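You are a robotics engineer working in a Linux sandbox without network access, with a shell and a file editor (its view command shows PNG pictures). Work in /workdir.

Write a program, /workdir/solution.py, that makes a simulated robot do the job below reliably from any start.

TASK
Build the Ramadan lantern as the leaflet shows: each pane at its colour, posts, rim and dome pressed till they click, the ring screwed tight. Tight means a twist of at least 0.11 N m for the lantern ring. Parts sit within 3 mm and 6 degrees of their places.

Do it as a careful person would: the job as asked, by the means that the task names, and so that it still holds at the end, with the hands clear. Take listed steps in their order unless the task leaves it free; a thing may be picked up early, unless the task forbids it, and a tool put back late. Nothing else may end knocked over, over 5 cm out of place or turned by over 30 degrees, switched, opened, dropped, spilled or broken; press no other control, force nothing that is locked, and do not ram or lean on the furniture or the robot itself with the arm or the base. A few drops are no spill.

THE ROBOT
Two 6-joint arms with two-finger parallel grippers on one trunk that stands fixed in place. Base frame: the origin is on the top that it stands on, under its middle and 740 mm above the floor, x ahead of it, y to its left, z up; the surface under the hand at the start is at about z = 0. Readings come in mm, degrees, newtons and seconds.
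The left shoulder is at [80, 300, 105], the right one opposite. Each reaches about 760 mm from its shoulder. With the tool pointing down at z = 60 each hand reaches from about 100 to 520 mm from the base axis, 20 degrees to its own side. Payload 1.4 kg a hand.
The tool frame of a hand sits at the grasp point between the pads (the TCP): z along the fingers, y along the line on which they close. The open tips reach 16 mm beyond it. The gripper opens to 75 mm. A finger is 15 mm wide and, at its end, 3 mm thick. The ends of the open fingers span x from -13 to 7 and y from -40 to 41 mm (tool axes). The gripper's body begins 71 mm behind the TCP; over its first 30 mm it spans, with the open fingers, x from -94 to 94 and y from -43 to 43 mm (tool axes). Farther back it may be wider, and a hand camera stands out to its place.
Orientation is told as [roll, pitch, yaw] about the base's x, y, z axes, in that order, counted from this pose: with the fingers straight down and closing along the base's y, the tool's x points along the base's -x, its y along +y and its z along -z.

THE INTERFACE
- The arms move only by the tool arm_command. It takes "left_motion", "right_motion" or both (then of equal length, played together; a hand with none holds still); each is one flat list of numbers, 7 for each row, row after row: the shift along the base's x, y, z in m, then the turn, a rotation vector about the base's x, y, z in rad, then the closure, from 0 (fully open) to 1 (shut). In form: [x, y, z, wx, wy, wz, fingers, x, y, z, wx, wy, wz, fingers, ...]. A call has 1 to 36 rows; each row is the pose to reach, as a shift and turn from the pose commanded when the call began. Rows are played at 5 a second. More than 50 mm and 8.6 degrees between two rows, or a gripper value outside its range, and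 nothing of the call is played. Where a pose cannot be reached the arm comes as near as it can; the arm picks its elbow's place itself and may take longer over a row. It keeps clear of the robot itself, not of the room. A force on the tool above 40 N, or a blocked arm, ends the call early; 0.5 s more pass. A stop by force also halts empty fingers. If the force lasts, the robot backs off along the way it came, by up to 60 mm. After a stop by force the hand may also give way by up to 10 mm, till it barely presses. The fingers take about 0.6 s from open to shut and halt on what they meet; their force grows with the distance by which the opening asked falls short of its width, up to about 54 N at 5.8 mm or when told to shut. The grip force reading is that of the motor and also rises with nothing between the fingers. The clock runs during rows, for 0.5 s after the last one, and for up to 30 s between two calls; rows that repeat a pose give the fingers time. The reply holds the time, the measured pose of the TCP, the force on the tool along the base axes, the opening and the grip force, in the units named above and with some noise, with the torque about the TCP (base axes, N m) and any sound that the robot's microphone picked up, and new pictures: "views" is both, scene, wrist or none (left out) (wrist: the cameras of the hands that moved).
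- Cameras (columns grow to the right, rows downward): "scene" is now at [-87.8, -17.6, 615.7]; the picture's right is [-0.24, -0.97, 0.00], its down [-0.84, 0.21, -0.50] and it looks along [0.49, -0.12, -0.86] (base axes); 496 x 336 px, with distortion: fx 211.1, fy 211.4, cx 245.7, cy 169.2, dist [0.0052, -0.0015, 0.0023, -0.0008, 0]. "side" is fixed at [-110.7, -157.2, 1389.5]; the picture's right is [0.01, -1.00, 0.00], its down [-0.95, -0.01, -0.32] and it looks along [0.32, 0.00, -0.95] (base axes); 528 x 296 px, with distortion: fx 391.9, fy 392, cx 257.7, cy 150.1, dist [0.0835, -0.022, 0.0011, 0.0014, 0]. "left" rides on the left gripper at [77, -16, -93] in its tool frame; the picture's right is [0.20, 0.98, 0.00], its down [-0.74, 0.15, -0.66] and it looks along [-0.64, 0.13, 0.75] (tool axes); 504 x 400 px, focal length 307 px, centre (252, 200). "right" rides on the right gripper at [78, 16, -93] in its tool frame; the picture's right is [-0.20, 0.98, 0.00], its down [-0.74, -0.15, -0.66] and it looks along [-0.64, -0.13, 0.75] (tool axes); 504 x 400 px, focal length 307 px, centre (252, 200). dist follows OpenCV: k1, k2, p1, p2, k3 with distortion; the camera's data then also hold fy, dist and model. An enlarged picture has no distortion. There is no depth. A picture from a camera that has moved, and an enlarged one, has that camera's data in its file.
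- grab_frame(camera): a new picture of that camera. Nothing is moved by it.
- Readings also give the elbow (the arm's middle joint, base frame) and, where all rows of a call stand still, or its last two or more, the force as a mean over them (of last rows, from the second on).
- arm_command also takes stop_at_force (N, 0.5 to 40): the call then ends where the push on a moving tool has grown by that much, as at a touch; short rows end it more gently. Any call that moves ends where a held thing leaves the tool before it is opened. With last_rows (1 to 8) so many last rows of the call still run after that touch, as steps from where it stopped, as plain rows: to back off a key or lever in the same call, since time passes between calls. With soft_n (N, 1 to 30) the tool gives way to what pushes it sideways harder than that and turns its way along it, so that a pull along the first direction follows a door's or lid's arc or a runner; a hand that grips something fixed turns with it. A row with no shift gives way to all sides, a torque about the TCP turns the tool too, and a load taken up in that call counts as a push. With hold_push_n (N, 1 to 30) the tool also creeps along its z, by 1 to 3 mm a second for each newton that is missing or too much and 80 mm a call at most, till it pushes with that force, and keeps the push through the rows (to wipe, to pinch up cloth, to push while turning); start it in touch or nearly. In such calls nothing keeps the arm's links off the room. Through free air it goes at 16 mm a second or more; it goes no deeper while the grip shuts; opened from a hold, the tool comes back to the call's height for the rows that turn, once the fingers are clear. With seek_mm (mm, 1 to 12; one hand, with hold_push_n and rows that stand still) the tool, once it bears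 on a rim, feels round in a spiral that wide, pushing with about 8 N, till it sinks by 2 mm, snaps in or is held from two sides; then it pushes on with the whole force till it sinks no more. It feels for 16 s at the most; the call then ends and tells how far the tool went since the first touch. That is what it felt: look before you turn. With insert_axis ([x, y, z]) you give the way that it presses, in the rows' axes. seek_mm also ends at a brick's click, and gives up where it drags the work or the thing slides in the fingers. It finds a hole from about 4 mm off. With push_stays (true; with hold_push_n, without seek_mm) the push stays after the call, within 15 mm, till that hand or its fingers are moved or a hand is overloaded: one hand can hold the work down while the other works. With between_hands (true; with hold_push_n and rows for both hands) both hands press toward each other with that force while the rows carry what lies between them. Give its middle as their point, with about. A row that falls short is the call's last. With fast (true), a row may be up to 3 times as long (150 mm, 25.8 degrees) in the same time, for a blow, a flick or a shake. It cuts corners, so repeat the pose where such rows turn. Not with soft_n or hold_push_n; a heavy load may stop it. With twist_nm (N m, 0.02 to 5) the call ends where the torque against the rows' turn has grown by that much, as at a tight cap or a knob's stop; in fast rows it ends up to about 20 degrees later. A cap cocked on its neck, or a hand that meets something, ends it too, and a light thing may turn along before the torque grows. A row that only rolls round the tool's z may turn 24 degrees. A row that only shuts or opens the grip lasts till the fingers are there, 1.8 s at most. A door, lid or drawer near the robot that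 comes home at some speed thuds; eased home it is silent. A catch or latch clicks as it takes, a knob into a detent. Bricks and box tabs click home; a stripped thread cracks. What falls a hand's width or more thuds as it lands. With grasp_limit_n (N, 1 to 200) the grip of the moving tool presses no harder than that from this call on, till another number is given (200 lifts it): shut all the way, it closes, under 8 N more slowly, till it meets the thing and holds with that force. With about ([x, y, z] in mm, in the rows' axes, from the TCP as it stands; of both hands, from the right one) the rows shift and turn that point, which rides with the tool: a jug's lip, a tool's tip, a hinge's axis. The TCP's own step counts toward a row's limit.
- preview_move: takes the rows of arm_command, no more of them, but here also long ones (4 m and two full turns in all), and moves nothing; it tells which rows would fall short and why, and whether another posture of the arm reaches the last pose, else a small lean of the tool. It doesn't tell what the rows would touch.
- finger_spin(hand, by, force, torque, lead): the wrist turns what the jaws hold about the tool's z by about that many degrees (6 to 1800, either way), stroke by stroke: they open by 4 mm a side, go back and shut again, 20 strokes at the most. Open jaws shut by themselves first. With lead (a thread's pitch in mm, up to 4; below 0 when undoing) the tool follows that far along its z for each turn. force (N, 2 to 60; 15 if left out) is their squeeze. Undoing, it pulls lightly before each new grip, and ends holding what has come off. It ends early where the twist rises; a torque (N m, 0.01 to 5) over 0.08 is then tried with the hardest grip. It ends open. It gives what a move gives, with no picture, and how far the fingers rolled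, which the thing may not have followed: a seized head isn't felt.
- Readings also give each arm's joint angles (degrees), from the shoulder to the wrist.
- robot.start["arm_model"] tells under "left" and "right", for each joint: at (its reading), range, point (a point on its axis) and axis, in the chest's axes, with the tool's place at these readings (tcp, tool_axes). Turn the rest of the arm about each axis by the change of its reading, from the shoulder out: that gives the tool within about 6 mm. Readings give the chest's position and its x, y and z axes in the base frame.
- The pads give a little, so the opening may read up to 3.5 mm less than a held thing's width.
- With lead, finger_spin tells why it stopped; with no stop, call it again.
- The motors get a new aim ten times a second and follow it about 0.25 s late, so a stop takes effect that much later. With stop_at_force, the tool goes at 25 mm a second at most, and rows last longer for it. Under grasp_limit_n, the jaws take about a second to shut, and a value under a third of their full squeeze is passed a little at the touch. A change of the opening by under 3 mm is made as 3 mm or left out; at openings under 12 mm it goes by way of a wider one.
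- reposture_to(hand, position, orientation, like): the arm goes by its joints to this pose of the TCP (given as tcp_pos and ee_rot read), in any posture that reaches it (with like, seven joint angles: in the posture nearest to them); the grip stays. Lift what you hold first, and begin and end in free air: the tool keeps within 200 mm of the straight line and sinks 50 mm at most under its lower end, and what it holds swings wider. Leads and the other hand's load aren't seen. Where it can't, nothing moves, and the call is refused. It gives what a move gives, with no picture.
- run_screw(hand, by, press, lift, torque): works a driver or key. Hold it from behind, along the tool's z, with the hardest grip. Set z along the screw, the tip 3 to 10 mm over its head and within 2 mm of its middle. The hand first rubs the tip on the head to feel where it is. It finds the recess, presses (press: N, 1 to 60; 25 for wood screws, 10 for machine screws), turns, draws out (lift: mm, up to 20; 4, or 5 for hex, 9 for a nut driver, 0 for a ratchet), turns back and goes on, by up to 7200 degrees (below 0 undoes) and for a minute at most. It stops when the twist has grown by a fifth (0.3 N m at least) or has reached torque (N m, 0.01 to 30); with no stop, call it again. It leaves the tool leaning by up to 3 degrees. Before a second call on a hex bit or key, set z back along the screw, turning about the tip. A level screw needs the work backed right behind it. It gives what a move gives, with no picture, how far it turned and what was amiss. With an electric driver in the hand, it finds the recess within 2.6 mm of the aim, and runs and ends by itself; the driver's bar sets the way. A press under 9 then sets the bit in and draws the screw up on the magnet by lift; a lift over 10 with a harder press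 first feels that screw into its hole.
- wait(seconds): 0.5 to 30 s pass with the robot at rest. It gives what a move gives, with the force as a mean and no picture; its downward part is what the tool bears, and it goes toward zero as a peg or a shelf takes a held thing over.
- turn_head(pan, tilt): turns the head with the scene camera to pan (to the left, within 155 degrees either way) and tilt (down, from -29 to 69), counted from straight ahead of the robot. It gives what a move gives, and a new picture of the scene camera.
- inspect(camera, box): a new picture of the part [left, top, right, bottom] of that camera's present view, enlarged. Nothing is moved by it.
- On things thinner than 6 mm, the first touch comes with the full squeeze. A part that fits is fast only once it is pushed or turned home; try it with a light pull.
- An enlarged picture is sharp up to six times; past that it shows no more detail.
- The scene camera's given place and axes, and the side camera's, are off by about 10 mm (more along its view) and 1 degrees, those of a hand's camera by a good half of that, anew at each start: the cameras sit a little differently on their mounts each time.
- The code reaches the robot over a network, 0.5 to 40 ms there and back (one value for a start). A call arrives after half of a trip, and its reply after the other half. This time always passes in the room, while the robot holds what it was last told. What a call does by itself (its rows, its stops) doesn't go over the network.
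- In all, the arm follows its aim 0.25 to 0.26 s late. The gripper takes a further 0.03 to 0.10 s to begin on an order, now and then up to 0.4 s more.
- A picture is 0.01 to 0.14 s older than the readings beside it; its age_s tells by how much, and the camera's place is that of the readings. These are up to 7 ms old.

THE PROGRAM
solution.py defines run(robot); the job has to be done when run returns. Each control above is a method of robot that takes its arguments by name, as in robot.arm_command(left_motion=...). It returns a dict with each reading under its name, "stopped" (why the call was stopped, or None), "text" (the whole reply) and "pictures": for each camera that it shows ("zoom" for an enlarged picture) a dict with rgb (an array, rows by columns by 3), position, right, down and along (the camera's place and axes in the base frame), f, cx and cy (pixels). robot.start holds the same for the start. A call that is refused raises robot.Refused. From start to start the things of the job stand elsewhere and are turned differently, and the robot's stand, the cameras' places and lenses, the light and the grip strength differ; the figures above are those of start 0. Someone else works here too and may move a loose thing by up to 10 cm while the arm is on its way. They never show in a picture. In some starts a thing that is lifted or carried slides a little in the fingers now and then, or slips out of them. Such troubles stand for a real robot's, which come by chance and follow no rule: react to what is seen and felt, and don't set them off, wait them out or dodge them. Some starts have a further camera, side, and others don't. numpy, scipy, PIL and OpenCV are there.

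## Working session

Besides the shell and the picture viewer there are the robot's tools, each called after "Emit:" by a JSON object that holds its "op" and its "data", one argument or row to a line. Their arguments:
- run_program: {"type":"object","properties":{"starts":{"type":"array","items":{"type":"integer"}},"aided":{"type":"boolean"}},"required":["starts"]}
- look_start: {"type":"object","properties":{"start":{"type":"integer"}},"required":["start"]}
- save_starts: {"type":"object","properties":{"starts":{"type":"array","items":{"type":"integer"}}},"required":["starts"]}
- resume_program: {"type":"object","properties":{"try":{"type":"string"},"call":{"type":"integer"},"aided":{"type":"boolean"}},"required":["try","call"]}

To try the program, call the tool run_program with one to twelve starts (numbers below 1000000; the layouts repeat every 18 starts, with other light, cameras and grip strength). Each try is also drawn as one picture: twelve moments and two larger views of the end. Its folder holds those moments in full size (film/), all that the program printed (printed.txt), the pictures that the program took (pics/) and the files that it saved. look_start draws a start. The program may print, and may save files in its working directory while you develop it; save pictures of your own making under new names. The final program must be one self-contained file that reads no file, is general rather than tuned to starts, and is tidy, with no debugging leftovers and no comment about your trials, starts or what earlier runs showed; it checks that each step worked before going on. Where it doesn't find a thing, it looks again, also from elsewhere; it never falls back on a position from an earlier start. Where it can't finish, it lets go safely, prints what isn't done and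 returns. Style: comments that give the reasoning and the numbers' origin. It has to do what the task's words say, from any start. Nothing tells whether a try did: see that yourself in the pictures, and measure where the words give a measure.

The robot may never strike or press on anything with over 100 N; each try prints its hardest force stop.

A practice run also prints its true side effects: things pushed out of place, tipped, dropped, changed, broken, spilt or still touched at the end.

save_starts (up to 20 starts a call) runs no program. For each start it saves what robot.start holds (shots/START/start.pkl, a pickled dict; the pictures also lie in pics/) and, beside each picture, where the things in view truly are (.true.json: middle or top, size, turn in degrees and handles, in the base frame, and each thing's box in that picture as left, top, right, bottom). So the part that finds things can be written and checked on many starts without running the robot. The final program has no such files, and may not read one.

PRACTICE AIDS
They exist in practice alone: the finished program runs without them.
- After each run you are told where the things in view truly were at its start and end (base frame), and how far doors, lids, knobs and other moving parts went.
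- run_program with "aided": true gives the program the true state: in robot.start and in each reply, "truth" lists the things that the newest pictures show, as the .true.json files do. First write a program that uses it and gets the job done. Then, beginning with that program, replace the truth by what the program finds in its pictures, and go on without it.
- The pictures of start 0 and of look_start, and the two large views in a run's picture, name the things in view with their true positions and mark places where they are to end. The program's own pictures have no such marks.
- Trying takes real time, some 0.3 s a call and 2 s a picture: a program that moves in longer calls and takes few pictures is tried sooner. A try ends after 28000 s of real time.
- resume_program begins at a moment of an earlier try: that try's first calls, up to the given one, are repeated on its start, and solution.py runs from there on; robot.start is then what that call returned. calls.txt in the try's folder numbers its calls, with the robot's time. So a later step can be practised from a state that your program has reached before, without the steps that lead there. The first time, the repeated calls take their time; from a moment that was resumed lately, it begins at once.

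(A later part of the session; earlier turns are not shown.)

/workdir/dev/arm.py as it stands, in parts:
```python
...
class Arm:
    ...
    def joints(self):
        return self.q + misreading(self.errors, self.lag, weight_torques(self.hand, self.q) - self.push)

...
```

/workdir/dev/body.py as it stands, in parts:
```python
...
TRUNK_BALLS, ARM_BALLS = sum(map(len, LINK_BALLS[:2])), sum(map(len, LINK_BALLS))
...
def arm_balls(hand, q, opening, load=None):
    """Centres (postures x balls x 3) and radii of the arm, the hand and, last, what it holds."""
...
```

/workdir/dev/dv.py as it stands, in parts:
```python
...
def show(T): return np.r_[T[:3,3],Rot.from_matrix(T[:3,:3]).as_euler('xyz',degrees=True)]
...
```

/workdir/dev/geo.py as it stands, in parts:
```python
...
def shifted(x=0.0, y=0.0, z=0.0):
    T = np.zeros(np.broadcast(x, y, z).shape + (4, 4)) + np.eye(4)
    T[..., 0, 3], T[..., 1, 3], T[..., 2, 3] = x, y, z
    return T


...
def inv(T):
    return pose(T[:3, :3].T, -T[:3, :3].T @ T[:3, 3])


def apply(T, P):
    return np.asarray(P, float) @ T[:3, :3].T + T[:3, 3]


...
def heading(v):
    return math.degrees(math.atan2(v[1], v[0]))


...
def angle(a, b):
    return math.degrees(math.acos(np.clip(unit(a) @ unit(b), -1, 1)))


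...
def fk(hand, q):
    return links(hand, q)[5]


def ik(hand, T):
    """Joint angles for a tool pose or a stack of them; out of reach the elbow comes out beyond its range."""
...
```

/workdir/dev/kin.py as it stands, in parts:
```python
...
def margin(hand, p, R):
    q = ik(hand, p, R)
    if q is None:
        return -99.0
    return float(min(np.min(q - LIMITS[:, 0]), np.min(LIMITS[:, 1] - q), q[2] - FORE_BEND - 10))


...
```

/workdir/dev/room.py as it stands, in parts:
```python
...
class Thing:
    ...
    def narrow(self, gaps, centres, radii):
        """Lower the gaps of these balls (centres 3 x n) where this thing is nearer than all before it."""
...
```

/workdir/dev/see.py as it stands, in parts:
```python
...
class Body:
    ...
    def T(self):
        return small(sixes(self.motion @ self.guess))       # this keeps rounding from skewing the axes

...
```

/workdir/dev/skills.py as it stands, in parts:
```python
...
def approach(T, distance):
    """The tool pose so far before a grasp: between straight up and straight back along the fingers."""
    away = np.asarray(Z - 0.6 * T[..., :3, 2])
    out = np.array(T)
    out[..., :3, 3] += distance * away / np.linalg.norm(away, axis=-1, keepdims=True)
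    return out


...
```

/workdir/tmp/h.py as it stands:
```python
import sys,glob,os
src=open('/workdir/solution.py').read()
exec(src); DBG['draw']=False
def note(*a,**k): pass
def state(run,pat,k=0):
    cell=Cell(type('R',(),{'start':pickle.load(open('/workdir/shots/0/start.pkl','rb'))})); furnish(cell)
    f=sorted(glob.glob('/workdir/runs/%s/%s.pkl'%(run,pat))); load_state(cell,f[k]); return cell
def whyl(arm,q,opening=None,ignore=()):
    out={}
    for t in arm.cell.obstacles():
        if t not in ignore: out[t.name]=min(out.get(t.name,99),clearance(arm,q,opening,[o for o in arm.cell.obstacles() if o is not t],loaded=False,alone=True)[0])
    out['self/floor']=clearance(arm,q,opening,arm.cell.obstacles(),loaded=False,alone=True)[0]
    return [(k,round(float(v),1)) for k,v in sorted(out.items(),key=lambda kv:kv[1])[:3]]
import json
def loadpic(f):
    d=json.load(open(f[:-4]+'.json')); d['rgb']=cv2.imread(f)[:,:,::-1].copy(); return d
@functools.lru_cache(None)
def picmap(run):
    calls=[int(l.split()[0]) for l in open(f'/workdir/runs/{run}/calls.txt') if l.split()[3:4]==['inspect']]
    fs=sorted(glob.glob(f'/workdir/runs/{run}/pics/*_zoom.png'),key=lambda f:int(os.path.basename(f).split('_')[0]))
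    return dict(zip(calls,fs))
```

```bash
cd /workdir && cat > tmp/w1.py <<'E'
exec(open('/workdir/tmp/h.py').read())
cell=state('060_start1079','m0628*'); a=cell.left
print([ (w.name,show(w.T).round(1),w.slack) for w in cell.walls])
J=np.loadtxt('runs/060_start1079/joints.txt')
for r in J[(J[:,0]>=596)&(J[:,0]<=634)]:
    q=r[1:7]; c,rad=arm_balls('left',q,3); w=cell.walls[3]; d=-apply(inv(w.T),c[0])[:,0]-rad
    print(int(r[0]),q,whyl(a,q,3,[a.held,cell.base]+cell.parts)[:1],'raw gap %.1f ball %d'%(d[2:].min(),2+np.argmin(d[2:])))
print(show(a.grip),show(inv(a.planned)), angle(a.grip[:3, 2], a.planned[2, :3]))
E
python3 tmp/w1.py; awk '{n=substr($1,2)+0} n>=580 && n<=632' runs/060_start1079/log.txt | grep -E "grasp|held |closed" | cut -c1-200
```

```text
[('stand', array([ 432.4, -427.4,    0. ,    0. ,    0. ,   -0.1]), 2.0), ('wall', array([-170.,    0.,    0.,    0.,    0.,  180.]), 2.0), ('wall', array([543.9,   9.5,   0. ,   0. ,   0. ,   1. ]), 2.0), ('wall', array([ -7.4, 421.9,   0. ,   0. ,   0. ,  91. ]), 2.0), ('wall', array([  12.2, -697.9,    0. ,    0. ,    0. ,  -89. ]), 2.0)]
598 [-56.9 -16.6 114.2  56.6  -0.7  -0.3] [('wall', 7.4)] raw gap 18.1 ball 6
601 [-57.6 -17.1 113.9  56.5  -0.1   0.5] [('wall', 5.2)] raw gap 15.9 ball 6
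602 [-57.  -17.4 114.   56.5  -0.5  -0.3] [('wall', 4.4)] raw gap 15.1 ball 6
605 [-57.7 -17.  114.   56.9   0.1   0.5] [('wall', 5.5)] raw gap 16.2 ball 6
606 [-57.1 -18.2 115.8  55.4  -0.3  -0.1] [('wall', 1.4)] raw gap 12.1 ball 6
607 [-57.2 -18.1 116.   54.7  -0.1   0.3] [('wall', 1.7)] raw gap 12.4 ball 6
608 [-57.2 -19.6 117.5  53.5   0.    0.4] [('wall', -3.9)] raw gap 6.8 ball 6
611 [-57.3 -20.9 118.9  52.    0.1   0.7] [('wall', -8.7)] raw gap 2.0 ball 6
614 [-57.3 -21.7 118.4  51.3   0.4   0.9] [('wall', -11.6)] raw gap -0.9 ball 6
615 [-57.3 -20.5 118.3  51.5  -0.6   0. ] [('wall', -7.3)] raw gap 3.4 ball 6
616 [-57.2 -21.5 119.7  50.5  -0.5   0.1] [('wall', -10.8)] raw gap -0.1 ball 6
617 [-57.5 -22.8 121.4  48.7  -0.3   0.4] [('wall', -15.8)] raw gap -5.1 ball 6
620 [-57.5 -23.8 120.9  47.7   0.    0.7] [('wall', -19.4)] raw gap -8.7 ball 6
621 [-57.6 -23.5 121.3  48.3   0.3   1.1] [('wall', -18.4)] raw gap -7.7 ball 6
622 [-57.6 -23.5 121.4  48.5   0.3   1.1] [('wall', -18.4)] raw gap -7.7 ball 6
623 [-57.1 -24.7 121.2  48.3  -0.5   0.3] [('wall', -22.3)] raw gap -11.6 ball 6
627 [-57.3 -25.2 123.2  46.8  -0.4   0.4] [('wall', -24.2)] raw gap -13.5 ball 6
628 [-57.2 -25.2 123.2  46.9  -0.4   0.1] [('wall', -24.1)] raw gap -13.4 ball 6
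632 [-57.4 -25.2 123.9  44.9  -0.1   0.5] [('wall', -24.3)] raw gap -13.6 ball 6
633 [-56.9 -24.9 118.8  50.4  -0.3   0.2] [('wall', -22.8)] raw gap -12.1 ball 6
634 [-33.1 -20.5 111.9  45.4  -4.6  -2.6] [('wall', 13.8)] raw gap 24.5 ball 6
[  61.47    0.22   91.21 -179.85  -35.88  179.98] [ 42.79   0.    98.75 180.   -25.   180.  ] 10.881320672820557
c583 grasp post left [-3 0 107.6 180 25 180.] [-33.6 30.6 69.6 55 1.6 3.9] 
c591 at grasp [2.4 0.1 0 -0.1 0.3 0.1] 
c592 closed 2.90 49.80 
c597 held 0 [-0.61 -0.11 0.97] [-0.04 1.55 -0.01] 0.92 116 rel [-39.9 64.8 42.1 0.3 2.5 -59.5] 
c600 held 0 [-0.16 0.15 0.97] [0.06 -0.16 -0.03] 0.92 108 rel [-27.8 50.6 38.2 -0.2 0.6 -60.2] 
c604 held 0 [0.03 0.18 0.63] [0.08 0.06 -0.04] 0.96 107 rel [-27 47.8 41.7 -0 -0.4 -60.4] 
c610 held 0 [0.66 -0.23 -0.29] [-0.1 2.2 0.1] 0.86 121 rel [-25.9 50.7 35.9 0.2 -0.4 -59.4] 
c613 held 0 [-0.18 -0.05 -0.14] [0.04 0.99 -0.02] 0.88 125 rel [-25.9 50.7 36.1 0.1 -0.8 -59.2] 
c619 held 0 [0.15 0.06 -0.16] [-0.28 0.54 0.17] 0.74 29 rel [-23.1 42.8 36.1 0.3 -3.3 -59.8] 
c619 held 3 [0.64 -0.2 -0.63] [-0.1 2 0.1] 0.79 98 rel [-28 50.1 36 0.1 1.3 -59.9] 
c626 held 0 [-0.85 0.22 0.71] [0.01 0.95 0.] 0.81 105 rel [-27.6 46.6 43.3 -0 0.8 -60.] 
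c631 held 0 [-1.14 0.17 0.91] [0.3 2.5 -0.2] 0.88 134 rel [-29.9 50.4 36 -0.3 3.4 -60.3] 
```

```bash
cd /workdir && cat > tmp/w2.py <<'E'
exec(open('/workdir/tmp/h.py').read())
R=[]
for d in sorted(glob.glob('runs/05[1379]_start*')+glob.glob('runs/060_start*')+['runs/043_start1017']):
    try: cell=state(d[5:],'s*_end'); J=np.loadtxt(d+'/joints.txt')
    except Exception as e: print(d,'skip'); continue
    if '057_start1050' in d: continue
    for h,q in(('left',J[:,1:7]),('right',J[:,7:13])):
        c,rad=arm_balls(h,q,3); c,rad=c[:,2:ARM_BALLS],rad[2:ARM_BALLS]
        for w in cell.walls:
            g=np.full(c.shape[:2],99.).ravel(); w.narrow(g,c.reshape(-1,3).T.copy(),np.tile(rad,len(c))); g=g.reshape(c.shape[:2]); g[J[:,0]<95]=99
            k,b=np.unravel_index(np.argmin(g),g.shape); R.append((g.min(),d[5:],h,w.name,round(heading(w.T[:,0])),int(J[k,0]),q[k],b+2,(g.min(1)<0).sum()))
R.sort(key=lambda x:x[0])
for x in R[:22]: print('%.1f'%x[0],*x[1:])
E
python3 tmp/w2.py
```

```text
-15.6 060_start1079 left wall 91 632 [-57.4 -25.2 123.9  44.9  -0.1   0.5] 6 12
-4.9 057_start1057 left wall 91 637 [-69.3 -32.3 124.9  42.5   3.2   3.9] 6 3
-1.9 053_start1049 left wall 89 609 [-58.7 -21.5 119.7  48.4   1.3  -0.7] 6 2
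-0.5 060_start1075 right wall 180 282 [ 28.6 -49.5  93.1  89.   44.7  16.9] 7 3
-0.0 051_start1033 right wall 0 157 [38.7 51.4 57.5 32.7 26.3 62. ] 13 1
1.1 051_start1035 right wall -3 453 [18.2 26.  73.4 67.   3.8 13.3] 13 0
1.6 051_start1027 left wall 89 618 [-60.  -21.4 112.7  59.1  -2.   -2.2] 6 0
2.2 053_start1040 right wall -2 453 [19.8 25.8 69.2 70.7 -0.5 -1.9] 13 0
3.0 053_start1038 right wall 0 461 [26.8 33.7 61.8 70.5  4.4 15.6] 13 0
3.0 060_start1077 left wall 92 823 [-39.7 -41.6 151.5 -20.  -50.9  -0. ] 6 0
3.4 059_start1071 left wall -3 185 [ 4.3 25.2 89.1 45.4  9.7 -5.5] 13 0
4.1 059_start1067 left wall 89 616 [-56.  -19.8 115.5  58.4  -1.7  -3.7] 6 0
4.2 060_start1076 left wall 89 780 [-59.  -18.7 112.2  72.5 -15.4 -47.8] 6 0
4.3 059_start1069 right wall 0 158 [39.2 50.7 58.5 30.9 24.4 61.5] 13 0
4.4 057_start1054 left wall 0 181 [-18.5  23.9  87.7  49.7   1.5 -83. ] 13 0
5.4 051_start1030 right wall 2 476 [ 29.   37.9  51.1  72.6  -3.5 -12. ] 13 0
5.8 059_start1063 left wall 90 580 [-60.6 -19.2 114.8  58.9  -0.5  -1.4] 6 0
6.2 059_start1071 left wall 88 648 [-57.3 -18.9 114.2  59.4  -0.8  -0.8] 6 0
6.6 057_start1048 right wall 2 443 [24.1 31.6 61.6 66.9 -2.4 -7. ] 13 0
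6.8 057_start1051 right wall 0 159 [39.4 49.6 61.4 29.2 25.1 61.4] 13 0
7.0 053_start1043 left wall 1 200 [  0.4  18.8 102.8  34.8   4.6  98.1] 13 0
7.3 057_start1048 left wall 2 586 [-32.8  42.8  47.3  72.3  -3.4  -9.9] 13 0
```

```bash
cd /workdir && cat > tmp/w3.py <<'E'
exec(open('/workdir/tmp/h.py').read())
cell=state('060_start1076','s0725*'); a=cell.right
print(a.errors[:6],a.joints,a.q)
for z in (0,10,20,30): q=ik('right',shifted(z=z)@a.T); print(z,q,a.margin(q))
cell=state('060_start1077','s0840*'); a=cell.left
print(a.errors[:6],a.joints,a.q)
for z in (0,10,20,35): q=ik('left',approach(a.T,z)); print(z,q,a.margin(q))
E
python3 tmp/w3.py; awk '{n=substr($1,2)+0} n>=700 && n<=716' runs/060_start1076/log.txt | grep -E "=====|rack" | cut -c1-200; grep -E "grasp (post|ring)|range" runs/060_start1076/log.txt runs/060_start1077/log.txt | cut -c15-200
```

```text
c711 ===== set_part post 0 1061.80 
1076/log.txt:c492 grasp post rack right [-7 20 53.7 180 50 180.] [41.4 17.5 111.6 10.8 -31.3 -31.7] 
1076/log.txt:c505 grasp post right [-1.5 0 107.5 180 20 180.] [22.1 19.1 85.3 56 -2.6 -6.6] 
1076/log.txt:c563 grasp post right [-1.5 0 107.5 180 20 180.] [26.8 22.9 80.1 57.3 0.9 3.1] 
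1076/log.txt:c598 grasp post right [-1.5 0 107.5 180 20 180.] [31.6 27.6 73.3 59.4 -0.7 -1.5] 
1076/log.txt:c637 grasp post right [-1.5 0 107.5 180 20 180.] [36.1 33.5 64.3 62.6 -2.2 -5.6] 
1076/log.txt:c716 grasp post right [-1.5 0 107.5 180 20 180.] [39.5 41.1 52 67.4 1.7 5.2] 
1076/log.txt:c756 grasp post right [-3 0 107.6 180 25 180.] [43 42.2 51.1 62 0.7 1.8] 
1076/log.txt:c768 grasp post left [-1.5 0 107.5 180 20 180.] [-32.5 34 63.6 63 5.1 14.2] 
1076/log.txt:c930 grasp ring right [-0 -10.9 12.6 180 70 -90.] [-8.9 -4 146.4 23.4 -29.3 117.1] 
1076/log.txt:c937 range 355.00 100.00 
1076/log.txt:c968 range right [75 120.] 
1077/log.txt:c419 grasp post rack right [7 20 53.7 180 50 -0.] [43.7 20.7 107.1 11 -30.8 -30.6] 
1077/log.txt:c431 grasp post right [-1.5 0 107.5 180 20 180.] [29.9 26.3 75.1 58.7 -0.3 -0.6] 
1077/log.txt:c467 grasp post right [-1.5 0 107.5 180 20 180.] [34.5 31.9 66.6 61.6 -1.9 -4.9] 
1077/log.txt:c498 grasp post right [-3 0 107.6 180 25 180.] [37.8 32.4 66.9 55.9 2.6 5.9] 
1077/log.txt:c518 grasp post right [-3 0 107.6 180 25 180.] [37.4 33.4 65.4 56.9 3.4 6.9] 
1077/log.txt:c559 grasp post left [-1.5 0 107.5 180 20 180.] [-35.2 34.6 62.3 63.6 1.4 5.1] 
1077/log.txt:c591 grasp post left [-1.5 0 107.5 180 20 180.] [-30.8 28.7 71.5 60.3 -0.1 0.9] 
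1077/log.txt:c622 grasp post left [-1.5 0 107.5 180 20 180.] [-25.9 24 78.4 58.1 -1.7 -3.7] 
1077/log.txt:c786 grasp ring right [-0 -10.8 8.4 180 -72 90.] [-33.7 11.3 118 20.9 -5.9 -6.6] 
1077/log.txt:c804 grasp ring left [-0 -12.5 8.5 -90 90 0.] [-40.6 -16.7 144.5 51.8 12.3 -79.8] 
1077/log.txt:c811 range 172.50 25.00 
1077/log.txt:c847 range right [75 110.] Traceback (most recent call last):
  File "/workdir/tmp/w3.py", line 2, in <module>
    cell=state('060_start1076','s0725*'); a=cell.right
  File "<string>", line 7, in state
IndexError: list index out of range
```

```bash
cd /workdir && cat > tmp/w3.py <<'E'
exec(open('/workdir/tmp/h.py').read())
for run,s,h,c in(('060_start1076','s0711*','right',725),('060_start1077','s*_end','left',840)):
    cell=state(run,s); a=cell.arms[h]; J=np.loadtxt('runs/%s/joints.txt'%run); q=J[J[:,0]==c][0][1:13].reshape(2,6)[int(h=='right')]
    print(a.errors[:6],q); T=fk(h,q)
    for z in (0,10,20,30): p=ik(h,shifted(z=z)@T); print(z,p,a.margin(p), a.margin(ik(h,approach(T,z))))
E
python3 tmp/w3.py; awk '$1>=724 && $1<=731' runs/060_start1076/joints.txt;  awk '{n=substr($1,2)+0} n>=776 && n<=846' runs/060_start1077/log.txt | grep -vE "^c[0-9]+ +#|far |lantern |held |see scene" | cut -c1-170
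```

```text
[-2.24  0.35  0.11  3.26  0.2   1.61] [39.3 46.4 42.1 72.8  2.3  5.4]
0 [39.3 46.4 42.1 72.8  2.3  5.4] 18.45741459545654 18.45741459545654
10 [39.3  47.86 37.09 76.35  2.3   5.4 ] 14.910785912119465 15.441173473433793
20 [39.3  50.13 30.47 80.7   2.3   5.4 ] 10.357504790651266 11.966600722107216
30 [39.3  56.   16.52 88.78  2.3   5.4 ] -3.59212365580051 6.69201355178599
[ 1.27 -0.5  -0.16  1.62 -1.02  0.34] [-30.4  -8.9 145.8 -80.9 -87.1  36.1]
0 [-30.4  -8.9 145.8 -80.9 -87.1  36.1] 1.9249231127607942 1.9249231127607942
10 [-30.4  -10.42 144.33 -77.92 -87.1   36.1 ] 1.9249231127607942 -16.872779445846632
20 [-30.4  -11.77 142.79 -75.02 -87.1   36.1 ] 1.9249231127607942 -54.06202871880069
30 [-30.4  -12.98 141.17 -72.19 -87.1   36.1 ] 1.9249231127607942 -100.6782926233677
724 14.4 -26.4 140.3 78.0 -54.0 -96.9 39.3 46.6 42.3 73.0 2.7 5.5 14.0 10.0
725 14.4 -26.4 140.3 78.0 -54.0 -96.9 39.3 46.4 42.1 72.8 2.3 5.4 14.0 3.0
726 14.4 -26.4 140.3 78.1 -54.0 -96.9 39.2 53.8 23.0 80.7 2.5 5.5 14.0 3.0
c780 LEFT crown [-0.64 0.12 0.5 -0.17 -0.43 1.74] 0.77 121 
c780 ===== set_part ring 0 1095.80 
c782 route 22.00 100 3 3 
c784 see right ring [377.9 -526.8 15.1 -102.1 1.2 47.8] [1.5 -3.5 7.9 -0.1 -0.7 1.1] 0.98 278 #360@784
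c786 see right ring [377.5 -528.4 16.3 -102.2 1.9 47.7] [-1.46 -0.93 -1.03 -0.14 0.02 0.7] 0.97 280 #361@786
c786 grasp ring right [-0 -10.8 8.4 180 -72 90.] [-33.7 11.3 118 20.9 -5.9 -6.6] 
c788 see right ring [376.4 -528.4 12.9 -102.3 1.5 47.4] [-0.6 3.1 1.5 -0 0.3 -0.3] 0.98 278 #362@788
c790 see right ring [377.3 -528.1 12.5 -102.2 1.4 47.3] [0.8 0.45 -0.32 0.09 0.12 -0.14] 0.98 340 #363@790
c791 at grasp [0.64 0.06 0.47 0.08 0.14 -0.17] 
c792 closed 20.90 55.90 
c793 lifted 20.90 
c794 route 22.00 400 142 4 
c801 see right ring [245.3 254.9 14.7 -102.1 1.9 150.2] [1.05 -1.62 1.18 -0.09 -0.6 1.78] 0.96 277 #364@801
c801 route 22.00 100 3 3 
c804 see left ring [244.2 258.7 17.2 -102 2.5 149.4] [2.8 -2 -3.3 0.1 0.7 0.8] 0.96 269 #365@804
c804 grasp ring left [-0 -12.5 8.5 -90 90 0.] [-40.6 -16.7 144.5 51.8 12.3 -79.8] 
c806 see left ring [247.6 258.8 16.1 -101.7 2.9 149.4] [-2.8 1.6 -1.5 0.3 -0.1 0.4] 0.89 304 #366@806
c808 see left ring [247.3 259.2 15.7 -101.7 3.2 149.4] [0.47 0.46 -0.09 -0.03 -0.04 0.23] 0.91 367 #367@808
c809 at grasp [-0.83 0.01 -0.83 0.13 -0.06 -0.13] 
c810 closed 21.10 56.20 
c811 lifted 21.10 
c811 range 172.50 25.00 
c811 route 22.00 100 6 3 
c813 watch 17 141 [0.54 0.69 -0.49] 1.21 0.92 
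c824 hover 1.12 [-0.5 0.5 -2.6 -0.3 -0.6 0.1] 
c829 on stud [-1.2 -1.4 6.4 -0.3 -0.3 1.6] [0.7 1.2 3.9] 
c833 turned [-1.8 -0.3 5.2 0.2 -0.7 -24.3] 
c838 pulled 0.33 [-0.3 -0.5 6 2.3 -1.8 -26.] [0.1 -3.1 -6.8] 
c840 TROUBLE ring the left arm cannot follow a straight line there line:1030 < let_go:1720 < leave:1944 < set_ring:2388 < set_part:2586 < guarded:2707 
c840 ===== set_part ring 1 1224.40 
c842 route 5.50 100 11 3 
c846 LEFT ring [0.5 -0.2 0.6 -0.2 0.5 12.] 0.84 324 
```

```bash
cd /workdir && ls && wc -l dev/*.py && cat dev/room.py
```

```text
__pycache__
b.sh
build.sh
dev
dev_039
dev_040
dev_041
dev_042
dev_043
dev_044
final.py
l.sh
old
pics
runs
shots
simruns
solution.py
start0
tmp
   191 dev/arm.py
    70 dev/body.py
   214 dev/cell.py
    95 dev/dbg.py
    32 dev/dv.py
   270 dev/find.py
   164 dev/geo.py
     9 dev/head.py
    65 dev/kin.py
    12 dev/main.py
    55 dev/makers.py
    74 dev/parts.py
   187 dev/room.py
   359 dev/see.py
   252 dev/sim.py
   417 dev/skills.py
   690 dev/steps.py
    29 dev/t1.py
    40 dev/t10.py
    47 dev/t11.py
    16 dev/t12.py
    20 dev/t13.py
    18 dev/t14.py
    10 dev/t15.py
    15 dev/t16.py
    29 dev/t17.py
    25 dev/t18.py
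    30 dev/t19.py
    33 dev/t2.py
    16 dev/t20.py
    14 dev/t21.py
    27 dev/t22.py
    45 dev/t23.py
    15 dev/t24.py
    55 dev/t25.py
    21 dev/t26.py
    24 dev/t27.py
     7 dev/t28.py
    13 dev/t29.py
    19 dev/t3.py
     7 dev/t30.py
    44 dev/t4.py
    24 dev/t5.py
    11 dev/t6.py
    26 dev/t7.py
    13 dev/t8.py
    28 dev/t9.py
    24 dev/tcom.py
    52 dev/x0.py
    34 dev/x1.py
  3987 total
# ---------------------------------------------------------------- things, and keeping clear of them

class Trouble(Exception):
    """A step has not worked."""


class Stopped(Trouble):
    """A move has ended early."""


class Thing:
    """Something in the room: its model, its pose T (None while unknown) and how unsure that is (mm)."""

    def __init__(self, name, model, T=None, slack=0.0, turns=1, rests=(np.eye(4),)):
        self.name, self.model, self.T, self.slack = name, model, T, slack
        self.alike = rz(np.arange(turns) * 360.0 / turns)       # the turns that leave its shape the same
        self.round = turns > 6
        self.home = self.anchor = None      # its pose before the robot moved it, and the last one that was sure
        self.clicked, self.maybe_upset, self.taken_from = False, False, (None, None)
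        self.holder = self.seat = None      # the rack or the base that it stands in, and its pose there
        self.points = np.vstack([q.points for q in self.lumps])
        self.middle = (self.points.min(0) + self.points.max(0)) / 2
        self.rests = [self.resting(T) for T in rests]       # the ways that it lies on the table, the usual one first

    @property
    def lumps(self):
        return [q for q in self.model if q.normal is None]

    @property
    def radius(self):
        return np.linalg.norm(apply(self.rests[0], self.points)[:, :2], axis=1).max()

    def is_over(self, holder, seat):
        return holder is not None and seat is not None and norm((self.T - holder.T @ seat)[:2, 3]) < 25

    def resting(self, T):
        """Turned as in T, with its middle over the origin and its lowest point on the table."""
        points = apply(pose(T), self.points)
        return pose(T, -np.r_[(points.min(0) + points.max(0))[:2] / 2, points[:, 2].min()])

    def skin(self):
        """Points about 8 mm apart on its edges, which stand for it while it is carried."""
        ends = np.vstack([q.points[ConvexHull(q.points).simplices[:, :2]] for q in self.lumps])
        s = np.linspace(0, 1, 15)[:, None, None]
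        points = (s * ends[:, 0] + (1 - s) * ends[:, 1]).reshape(-1, 3)
        return points[np.unique(np.round(points / 8), axis=0, return_index=True)[1]]

    def narrow(self, gaps, centres, radii):
        """Lower the gaps of these balls (centres 3 x n) where this thing is nearer than all before it."""
        local = self.T[:3, :3].T @ (centres - self.T[:3, 3:])
        near = np.flatnonzero(box_gap(local, self.points) - radii - self.slack < gaps)
        if len(near):
            local = local[:, near]
            gaps[near] = np.minimum(gaps[near], np.min([q.gap(local) for q in self.lumps], 0) - radii[near] - self.slack)


def table_gaps(cell, spots, ignore=(), enough=110.0):
    """How far each of these spots of the table is from the nearest thing."""
    gaps = np.full(len(spots), enough)
    for thing in cell.obstacles():
        if thing not in ignore:
            thing.narrow(gaps, (spots + 4 * Z).T, np.zeros(len(spots)))
    return gaps


def arms_apart(arm, postures, enough=60.0, parked=False):
    """For each posture, the least gap (mm) to the other arm, as that stands or once it is parked.

    The robot itself keeps its arms up to 25 mm farther apart than these balls would, but lets the fingers meet."""
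    centres, radii = arm_balls(arm.hand, postures, arm.width, arm.load())
    gaps = np.full(centres.shape[:2], enough)
    extra = 25 if arm.other.station is PARKED else np.clip(2 * radii, 6, 25)
    radii = np.broadcast_to(radii * 1.15 + arm.slack + extra, gaps.shape)
    others, sizes = arm.other.balls(arm.other.station if parked else arm.other.joints)
    cloud = np.r_[others - sizes[:, None], others + sizes[:, None]]
    near = box_gap(centres.reshape(-1, 3).T, cloud).reshape(gaps.shape) - radii < enough
    if near.any():
        gaps[near] = np.minimum((cdist(others, centres[near]) - sizes[:, None]).min(0) - radii[near], enough)
    return gaps.min(1)


def clearance(arm, postures, opening=None, ignore=(), loaded=True, alone=False, enough=45.0):
    """For each posture, the least gap (mm) between this arm, with what it holds, and everything else.

    alone means that the other arm will have been parked by then."""
    centres, radii = arm_balls(arm.hand, postures, arm.width if opening is None else opening, arm.load() if loaded else None)
    count, hand = len(centres), slice(ARM_BALLS, None)
    gaps = np.full(centres.shape[:2], enough)
    # The robot itself refuses poses in which the hand folds too near its own shoulder. It lets the camera come nearer.
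    keep_off = radii[hand] + np.r_[-12, np.full(len(radii) - ARM_BALLS - 1, 15)]
    for k in range(TRUNK_BALLS):
        apart = np.sqrt(np.sum((centres[:, hand] - centres[:, k, None]) ** 2, 2))
        gaps[:, hand] = np.minimum(gaps[:, hand], apart - keep_off - radii[k])
    radii = radii * 1.15 + arm.slack        # the bigger a piece of the arm, the less exactly it is known
    radii[:ELBOW_BALLS] -= 0.7 * arm.slack      # but the errors of the joints add up only toward the hand
    radii[:len(LINK_BALLS[0])] = -1e3       # the shoulder stays where it is in any case
    # Where the thing to be taken is seen below the table, the arm's heights are off by that much.
    floor = min([arm.cell.floor] + [apply(t.T, t.points)[:, 2].min() for t in ignore if t.T is not None and t is not arm.held])
    gaps[:, hand] = np.minimum(gaps[:, hand], centres[:, hand, 2] - radii[hand] - floor)
    gaps, centres, radii = gaps.ravel(), centres.reshape(-1, 3).T.copy(), np.tile(radii, count)
    for thing in arm.cell.obstacles():
        if thing not in ignore:
            thing.narrow(gaps, centres, radii)
    return np.minimum(gaps.reshape(count, -1).min(1), arms_apart(arm, postures, enough, alone))


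def stride(hand, postures):
    """Length of each step along these postures: that of the TCP, or of a point 300 mm from the turning axis."""
    T = fk(hand, postures)
    cos = (np.einsum('nij,nij->n', T[1:, :3, :3], T[:-1, :3, :3]) - 1) / 2
    return np.maximum(np.linalg.norm(np.diff(T[:, :3, 3], axis=0), axis=1), 300 * np.arccos(np.clip(cos, -1, 1)))


def leg(hand, a, b, step):
    """Postures from a to b, about step mm apart, and how far along each lies."""
    length = stride(hand, np.linspace(a, b, 7)).sum()
    n = int(length / step) + 2
    return np.linspace(a, b, n), np.linspace(0, length, n)


def route(arm, goal, wanted=22.0):
    """Postures through which the arm gets to the goal, keeping the wanted gap (mm) except near its two ends.

    If the straight way in joint angles is blocked, the shortest way over a cloud of free postures is taken."""
    ends, scale = np.array([arm.joints, goal]), np.array([3, 3, 3, 2, 2, 1])
    room = np.minimum(clearance(arm, ends), wanted) - 1.5

    def blocked(a, b):
        postures, _ = leg(arm.hand, a, b, 10.0)
        away = np.abs(postures[:, None] - ends).max(2)
        return postures[clearance(arm, postures) <= np.minimum((room + 1.2 * away).min(1), wanted)]

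    if not len(blocked(*ends)):
        return ends
    chance = np.random.default_rng(0)
    for count in (100, 400):
        near = fk(arm.hand, ends[np.arange(count) % 2])
        near[:, :3, 3] += chance.normal((-15, 0, 60), (35, 35, 45), (count, 3)) * chance.uniform(0.3, 1.5, (count, 1))
        between = ends[0] + chance.uniform(0, 1, (count, 1)) * (ends[1] - ends[0]) \
            + chance.normal((0, -12, -5, -8, 0, 0), (15, 15, 15, 20, 12, 15), (count, 6))
        nodes = np.vstack([ik(arm.hand, near), between])
        nodes = nodes[arm.margin(nodes) > 3]
        nodes = np.vstack([ends, nodes[clearance(arm, nodes) > wanted + 3]])
        squares, known = cdist(nodes * scale, nodes * scale, 'sqeuclidean') + 1e-6, set()
        length = np.sqrt(squares) + 25
        for _ in range(count // 2):
            total, before = dijkstra(length, indices=0, return_predecessors=True)
            if np.isinf(total[1]):
                break
            way = [1]
            while way[0]:
                way.insert(0, before[way[0]])
            for i, j in zip(way, way[1:]):
                hits = [] if (i, j) in known else blocked(nodes[i], nodes[j])
                if len(hits):
                    # Other legs that pass close to the same posture are likely to be blocked too, so they count longer.
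                    away = np.sum(((nodes - hits[len(hits) // 2]) * scale) ** 2, 1)
                    along = away[:, None] - away + squares
                    share = np.clip(along / (2 * squares), 0, 1)
                    length += 25 * np.exp((share * along - share ** 2 * squares - away[:, None]) / min(0.4 * away.min() + 1, 500))
                    length[i, j] = length[j, i] = np.inf
                    break
                known.add((i, j))
            else:
                note('route', wanted, count, _, len(way))
                return nodes[way]
    if wanted > 8:
        return route(arm, goal, wanted / 2)
    raise Trouble('the %s arm finds no free way' % arm.hand)


def viewpoints(arm, target, distances, count=500, turns=70.0, tilts=(0, 55), alone=True):
    """Free postures in which this hand's camera has the target in the clear upper part of its picture."""
    chance = np.random.default_rng(1)
    toward = heading(target - arm.shoulder)
    T = rz(toward + chance.uniform(-turns, turns, count)) @ ry(-chance.uniform(*tilts, count)) \
        @ rx(chance.uniform(-0.3, 0.3, count) * turns) @ DOWN
    ahead = apply(arm.mount, chance.uniform(*distances, (count, 1)) * unit((0, -0.3, 1)))
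    T[:, :3, 3] = target - np.einsum('nij,nj->ni', T[:, :3, :3], ahead)
    postures = ik(arm.hand, T)
    # Swung round by over 105 degrees, the arm folds up between its shoulder and the mast, where the robot cuts moves short.
    postures = postures[(arm.margin(postures) > 5) & (np.abs(postures[:, 0]) < 105)]
    room = clearance(arm, postures, alone=alone) if len(postures) else np.zeros(0)
    return postures[room > np.clip(0.6 * room.max(initial=0), 2, 12)]
```

```bash
cd /workdir && cat dev/arm.py dev/body.py
```

```text
# ---------------------------------------------------------------- driving a soft arm
# Both figures were read off the arm: the stiffness from how far it trails under a known push, the
# friction from how far a command has to reverse before a joint follows.

STIFFNESS = np.array([80.0, 80, 80, 10, 10, 10])        # N m per rad
FRICTION = np.array([0.3, 0.5, 0.55, 0.45, 0.42, 0.35])     # degrees
# What is wrong with an arm's readings, as first guess and spread: each joint's offset and play
# (degrees), its flex (degrees per N m), and the camera's seat (mm, degrees).
ERRORS = np.r_[[0.0] * 6, [0.13] * 6, [0, 0.07, 0.03, 0.4, 0.6, 0], [0.0] * 6]
SPREAD = np.r_[[1.5] * 3, [3.0] * 3, [0.08] * 6, [0.01, 0.04, 0.04, 0.2, 0.2, 0.2], [6.0] * 3, [1.0] * 3]
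MASSES = ((1, 1.2, (0, 0, 170)), (2, 0.9, (-50, 0, 140)), (3, 0.45, (0, 0, 60)), (5, 0.9, (-35, 0, -110)))


def torques(hand, q, link, point, force):
    """The torque (N m) at each joint from a force (N) on a point of this link."""
    frames = links(hand, q)
    at = frames[link] @ np.r_[point, 1.0]
    return np.stack([np.sum(f[..., :3, axis] * np.cross(at[..., :3] - f[..., :3, 3], force), -1) * (j <= link)
                     for j, (f, axis) in enumerate(zip(frames[:5] + frames[4:5], (2, 1, 1, 1, 0, 2)))], -1) / 1000


def weight_torques(hand, q):
    return sum(torques(hand, q, link, point, -9.81 * mass * Z) for link, mass, point in MASSES)


def misreading(errors, lag, load):
    """True minus read joint angles; lag (-1 to 1) tells to which side each joint's play is taken up."""
    return errors[:6] - errors[6:12] * lag + errors[12:18] * load


def camera_pose(pic):
    return pose(Rot.from_matrix(np.array([pic['right'], pic['down'], pic['along']]).T).as_matrix(), pic['position'])


class Arm:
    """One arm. All poses and joint angles that go in or come out are true ones, not readings."""

    def __init__(self, cell, hand):
        self.cell, self.hand, self.other = cell, hand, None
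        self.errors, self.slack = ERRORS.copy(), 20.0
        self.lag, self.side, self.sag, self.free_sag = np.zeros((4, 6))
        self.closure, self.push, self.shoulder = 0.0, np.zeros(6), np.array([60, 300 * SIDE[hand], 0])
        self.held = self.grip = self.held_width = None      # what it holds, the pose of that in the tool, the opening
        self.manner = self.planned = None       # the kind of grasp that it holds it with, and the grasp as it was meant
        self.station = PARKED       # the posture in which it waits while the other arm works
        self.balked = np.zeros((0, 6))      # postures beyond which it would not go
        self.take(cell.robot.start)
        self.aim = fk(hand, self.q)
        self.mount = inv(self.aim) @ camera_pose(cell.robot.start['pictures'][hand])

    def take(self, reply):
        roll, pitch, yaw = reply[self.hand + '_ee_rot']
        self.q = ik(self.hand, shifted(*reply[self.hand + '_tcp_pos']) @ rz(yaw) @ ry(pitch) @ rx(roll) @ DOWN)
        self.width = float(reply[self.hand + '_width'])
        self.force, self.torque = (np.array(reply.get(self.hand + key, np.zeros(3)), float)
                                   for key in ('_contact_force', '_ft_torque'))

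    @property
    def joints(self):
        return self.q + misreading(self.errors, self.lag, weight_torques(self.hand, self.q) - self.push)

    @property
    def T(self):
        return fk(self.hand, self.joints)

    def camera(self, joints, errors=None):
        return fk(self.hand, joints) @ self.mount @ small((self.errors if errors is None else errors)[18:])

    def margin(self, joints):
        return margin(joints - self.errors[:6])

    def hold(self, thing, grip):
        self.held, self.grip, self.held_width = thing, grip, self.width

    def load(self):
        return np.c_[apply(self.grip, self.held.skin), np.zeros(len(self.held.skin))] if self.held else None

    def balls(self, joints):
        centres, radii = arm_balls(self.hand, joints, self.width, self.load())
        return centres[0], radii + self.slack

    def torques(self, wrench, point=(0, 0, 0)):
        """The joint torques that put this force (N) and moment (N m), in base axes, on a point of the tool."""
        force, moment = np.asarray(wrench[:3], float), np.asarray(wrench[3:], float)
        moment = moment + np.cross(self.T[:3, :3] @ point, force) / 1000
        return np.r_[force / 1000, moment] @ jacobian(self.hand, self.joints)

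    def wrench(self, point=(0, 0, 0)):
        """The force and moment that the joints' springs now put on a point of the tool, beyond their friction."""
        lead = ik(self.hand, self.aim) - self.q - self.sag - FRICTION * self.side
        return np.linalg.solve(np.array([self.torques(w, point) for w in np.eye(6)]).T, np.radians(lead) * STIFFNESS)

    def relax(self, rows=4, push=np.zeros(6)):
        """Take the push off, or down to this one, where the tool stands."""
        self.follow([self.joints] * rows, push=np.linspace(self.push, push, rows + 1)[1:], touching=True)

    def command(self, motion, **options):
        """Send rows to the arm. Returns None, or why they fell short."""
        reply = self.cell.call('arm_command', **{self.hand + '_motion': motion}, **options)
        if reply['stopped'] or 'out of reach' in reply['text']:
            # The command has been cut back to somewhere unknown. The force reading tells how far it leads.
            lead = np.degrees(self.torques(-np.r_[self.force, self.torque]) / STIFFNESS) * (not reply['stopped'])
            self.aim, self.push = fk(self.hand, self.q + lead), np.zeros(6)
            return reply['stopped'] or 'out of reach'

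    def follow(self, path, push=0.0, rest=2, touching=False, leeway=0.8, **options):
        """Play a path of postures, one to a row.

        The command runs ahead of each joint by its friction and by the sag that was last seen in free air.
        push holds joint torques to exert, for all rows or for each: it is asked for as a lead on the springs."""
        path = np.atleast_2d(path)
        push = np.broadcast_to(push, path.shape)
        sides = [self.side]
        for step in np.diff(np.vstack([self.joints, path]), axis=0):
            sides.append(np.clip(sides[-1] + step / 0.08, -1, 1))
        sides = np.array(sides[1:])
        reads = path - misreading(self.errors, sides, weight_torques(self.hand, path) - push)
        orders = reads + FRICTION * sides + self.sag + np.degrees(push / STIFFNESS)
        orders = np.clip(orders, LIMITS[:, 0] + 0.5, LIMITS[:, 1] - 0.5)
        rows = [ik(self.hand, self.aim)]
        for order in orders:
            parts = int(stride(self.hand, np.array([rows[-1], order]))[0] / 40) + 1
            rows += list(np.linspace(rows[-1], order, parts + 1)[1:])
        rows = fk(self.hand, np.array(rows[1:] + rows[-1:] * rest))
        before = self.q
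        for batch in np.array_split(rows, math.ceil(len(rows) / 36)):
            motion = [float(x) for T in batch for x in
                      (*(T[:3, 3] - self.aim[:3, 3]) / 1000, *turn_between(self.aim, T), self.closure)]
            self.aim = batch[-1]
            why = self.command(motion, **options)
            if why:
                if why == 'out of reach' or 'blocked' in why and not touching:
                    self.balked = np.vstack([self.balked, self.joints])
                raise Stopped('the %s arm fell short: %s' % (self.hand, why))
        # The motors went along the plan, bent so that it ends where they were read; the play trails them.
        went = reads + (self.q - reads[-1]) * np.linspace(0, 1, len(reads) + 1)[1:, None]
        for step in np.diff(np.vstack([before, went]), axis=0):
            self.lag = np.clip(self.lag + step / np.maximum(self.errors[6:12], 0.03), -1, 1)
        self.side, self.push = sides[-1], push[-1]
        if not touching:
            self.sag = np.clip(orders[-1] - self.q - FRICTION * self.side, self.free_sag - leeway, self.free_sag + leeway)

    def travel(self, goal, parking=False):
        """Go to a posture or pose by a free way, slowly where it is tight and at the way's corners."""
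        goal = goal if goal.ndim == 1 else ik(self.hand, goal)
        if self.margin(goal) < 0:
            raise Trouble('the %s arm cannot reach its goal' % self.hand)
        if arms_apart(self, np.linspace(self.joints, goal, 8)[1:]).min() < 25 and not parking:
            self.other.park()
        way, path = route(self, goal), []
        for a, b in zip(way, way[1:]):
            postures, along = leg(self.hand, a, b, 6.0)
            speed = np.minimum(0.6 * clearance(self, postures), 0.7 * np.minimum(along, along[-1] - along))
            rows = np.r_[0, np.cumsum(np.diff(along) / np.clip(speed[1:] + 5, 6, 36))]
            share = np.interp(np.linspace(0, rows[-1], int(rows[-1]) + 2)[1:], rows, np.linspace(0, 1, len(rows)))
            path += list(a + share[:, None] * (b - a))
        self.follow(path, leeway=2.0)
        # The joints sag by a degree at most. Any more means that the robot has shifted its command.
        self.sag = self.free_sag = np.clip(self.sag, -1, 1)
        self.aim = fk(self.hand, self.q + FRICTION * self.side + self.sag)

    def park(self):
        if np.abs(self.joints - self.station).max() > 6:
            self.travel(self.station, parking=True)

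    def line(self, *goals, step=5.0, push=0.0, **options):
        """Move the tool straight from pose to pose, so many mm to a row, while the push changes evenly."""
        poses = [self.T]
        for goal in goals:
            start = poses[-1]
            shift, spin = goal[:3, 3] - start[:3, 3], turn_between(start, goal)
            n = int(max(norm(shift), 100 * norm(spin)) / step) + 1
            poses += [pose(turn(spin * k / n) @ start[:3, :3], start[:3, 3] + shift * k / n) for k in range(1, n + 1)]
        path = ik(self.hand, np.array(poses[1:]))
        if self.margin(path).min() < -2:
            raise Trouble('the %s arm cannot follow a straight line there' % self.hand)
        self.follow(path, np.linspace(self.push, np.broadcast_to(push, 6), len(path) + 1)[1:], **options)

    def settle(self, goal, point=(0, 0, 0), within=0.8, tries=3):
        """Correct in free air until this point of the tool is where the goal pose has it."""
        for k in range(tries):
            if norm(apply(self.T, point) - apply(goal, point)) < within:
                break
            self.line(goal, leeway=0.8 + 0.5 * k)       # it may have to push a loose pane aside

    def fingers(self, opening, gently=False):
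        """Set the opening (mm; 0 squeezes, with 15 N if gently) while the arm's command stays as it is."""
        self.closure = float(np.clip(1 - opening / FULL_OPENING, 0, 1))
        self.command([0.0] * 6 + [self.closure], grasp_limit_n=15 if gently else 200)       # such a row waits for the fingers


# ---------------------------------------------------------------- the robot's own shape
# Measured in its pictures, in tool axes. A finger is a right-angled plate: its straight edge faces the
# camera at x = 7, its end is 12 mm wide at z = 16, and its far edge slopes away at about 45 degrees.

TIP = 16.0
FULL_OPENING = 75.0
PARKED = np.array([0, -22, 62, 80, 0, 0.0])     # the hand high up, out of the other's way and of the head's sight of the table
CAMERA = {'left': np.array([77.0, -16.0, -93.0]), 'right': np.array([78.0, 16.0, -93.0])}


@functools.lru_cache(200)
def hand_model(opening):
    end = [(7, 0, TIP), (7, 2.8, TIP), (-4.6, 0, TIP), (-4.6, 2, TIP)]
    pad = [(7, 0, -7.7), (7, 6.85, -7.7), (-20.6, 0, -3), (-20.6, 2, -3)]
    neck = [(7, 2.4, -30), (7, 14, -30), (-46, 2.4, -30), (-46, 3, -30)]
    root = [(7, 3, -52), (7, 34, -52), (-92, 3, -42), (-92, 20, -52)]
    model = [Piece('dark', [(x, side * (y + opening / 2 + 0.1), z) for x, y, z in points], rough=rough)
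             for side in (1, -1) for points, rough in ((end + pad, False), (pad + neck, False), (neck + root, True))]
    return model + [Piece('dark', block((-95, 12), (-43, 43), (-85, -48)), rough=True)]


# The rest of the arm as boxes for the pictures, and as balls (x, y, z, radius) for keeping clear.
LINK_BOXES = [[Piece(None, block(*size), rough=True) for size in sizes] for sizes in (
    [((-40, 42), (-46, 46), (-105, 28))],
    [((-30, 30), (-42, 42), (-20, UPPER + 40))],
    [((-105, 40), (-58, 58), (-45, 90)), ((-100, -20), (-42, 42), (0, FORE + 40))],
    [((-82, 35), (-38, 38), (-30, 112))],
    [],
    [((-76, -12), (-32, 32), (-190, -85))])]
LINK_BALLS = [np.array(balls, float) for balls in (
    [(0, 0, -60, 58), (10, 0, 0, 60)],
    [(0, 0, z, 42) for z in (55, 110, 165, 215)],
    [(0, 0, 0, 58), (-55, 0, 35, 56)] + [(-60, 0, z, 42) for z in (95, 145, 195, 245)],
    [(-54, 0, 30, 37), (-58, 0, 76, 39), (-10, 0, 50, 38)])]
TRUNK_BALLS, ARM_BALLS = sum(map(len, LINK_BALLS[:2])), sum(map(len, LINK_BALLS))
ELBOW_BALLS = TRUNK_BALLS + 3


@functools.lru_cache(200)
def hand_balls(hand, opening):
    """The hand as balls, the camera first."""
    balls = []
    for z, thick, far in ((14.5, 3, -6), (10, 3.8, -10), (4.5, 4.8, -15), (-2, 6, -21), (-10, 8, -28),
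                          (-20, 11, -37), (-31, 15, -52), (-44, 24, -92)):
        r = thick / 2
        balls += [(x, side * (opening / 2 + r), z, r) for x in np.linspace(7 - r, far + r, 5) for side in (1, -1)]
    balls += [(x, y, -68, 17) for x in (-78, -54, -30, -5) for y in (-26, 0, 26)]
    balls += [(x, y, -55, 5) for x in (-90, -66, -42, -18, 7) for y in (-38, 38)]
    balls += [(x, y, -55, 5) for x in (-90, 7) for y in (-19, 0, 19)]
    balls += [(x, side * (opening / 2 + 16), -62, 12) for x in (-80, -42, -5) for side in (1, -1)]
    balls += [(-44, 0, z, 32) for z in (-105, -135, -165)]
    y = CAMERA[hand][1]
    return np.array([(85, y, -102, 24), (55, y, -107, 13), (30, y / 2, -110, 13), (5, y / 4, -112, 13)] + balls)


def arm_blockers(hand, q, opening):
    frames = links(hand, q)
    return list(zip(LINK_BOXES, frames)) + [(hand_model(round(opening)), frames[5])]


def arm_balls(hand, q, opening, load=None):
    """Centres (postures x balls x 3) and radii of the arm, the hand and, last, what it holds."""
    frames = links(hand, np.atleast_2d(q))
    tool = hand_balls(hand, round(opening))
    sets = LINK_BALLS + [tool if load is None else np.vstack([tool, load])]
    centres = [b[:, :3] @ np.swapaxes(T[:, :3, :3], 1, 2) + T[:, None, :3, 3]
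               for b, T in zip(sets, frames[:4] + frames[5:])]
    return np.concatenate(centres, 1), np.concatenate([b[:, 3] for b in sets])
```

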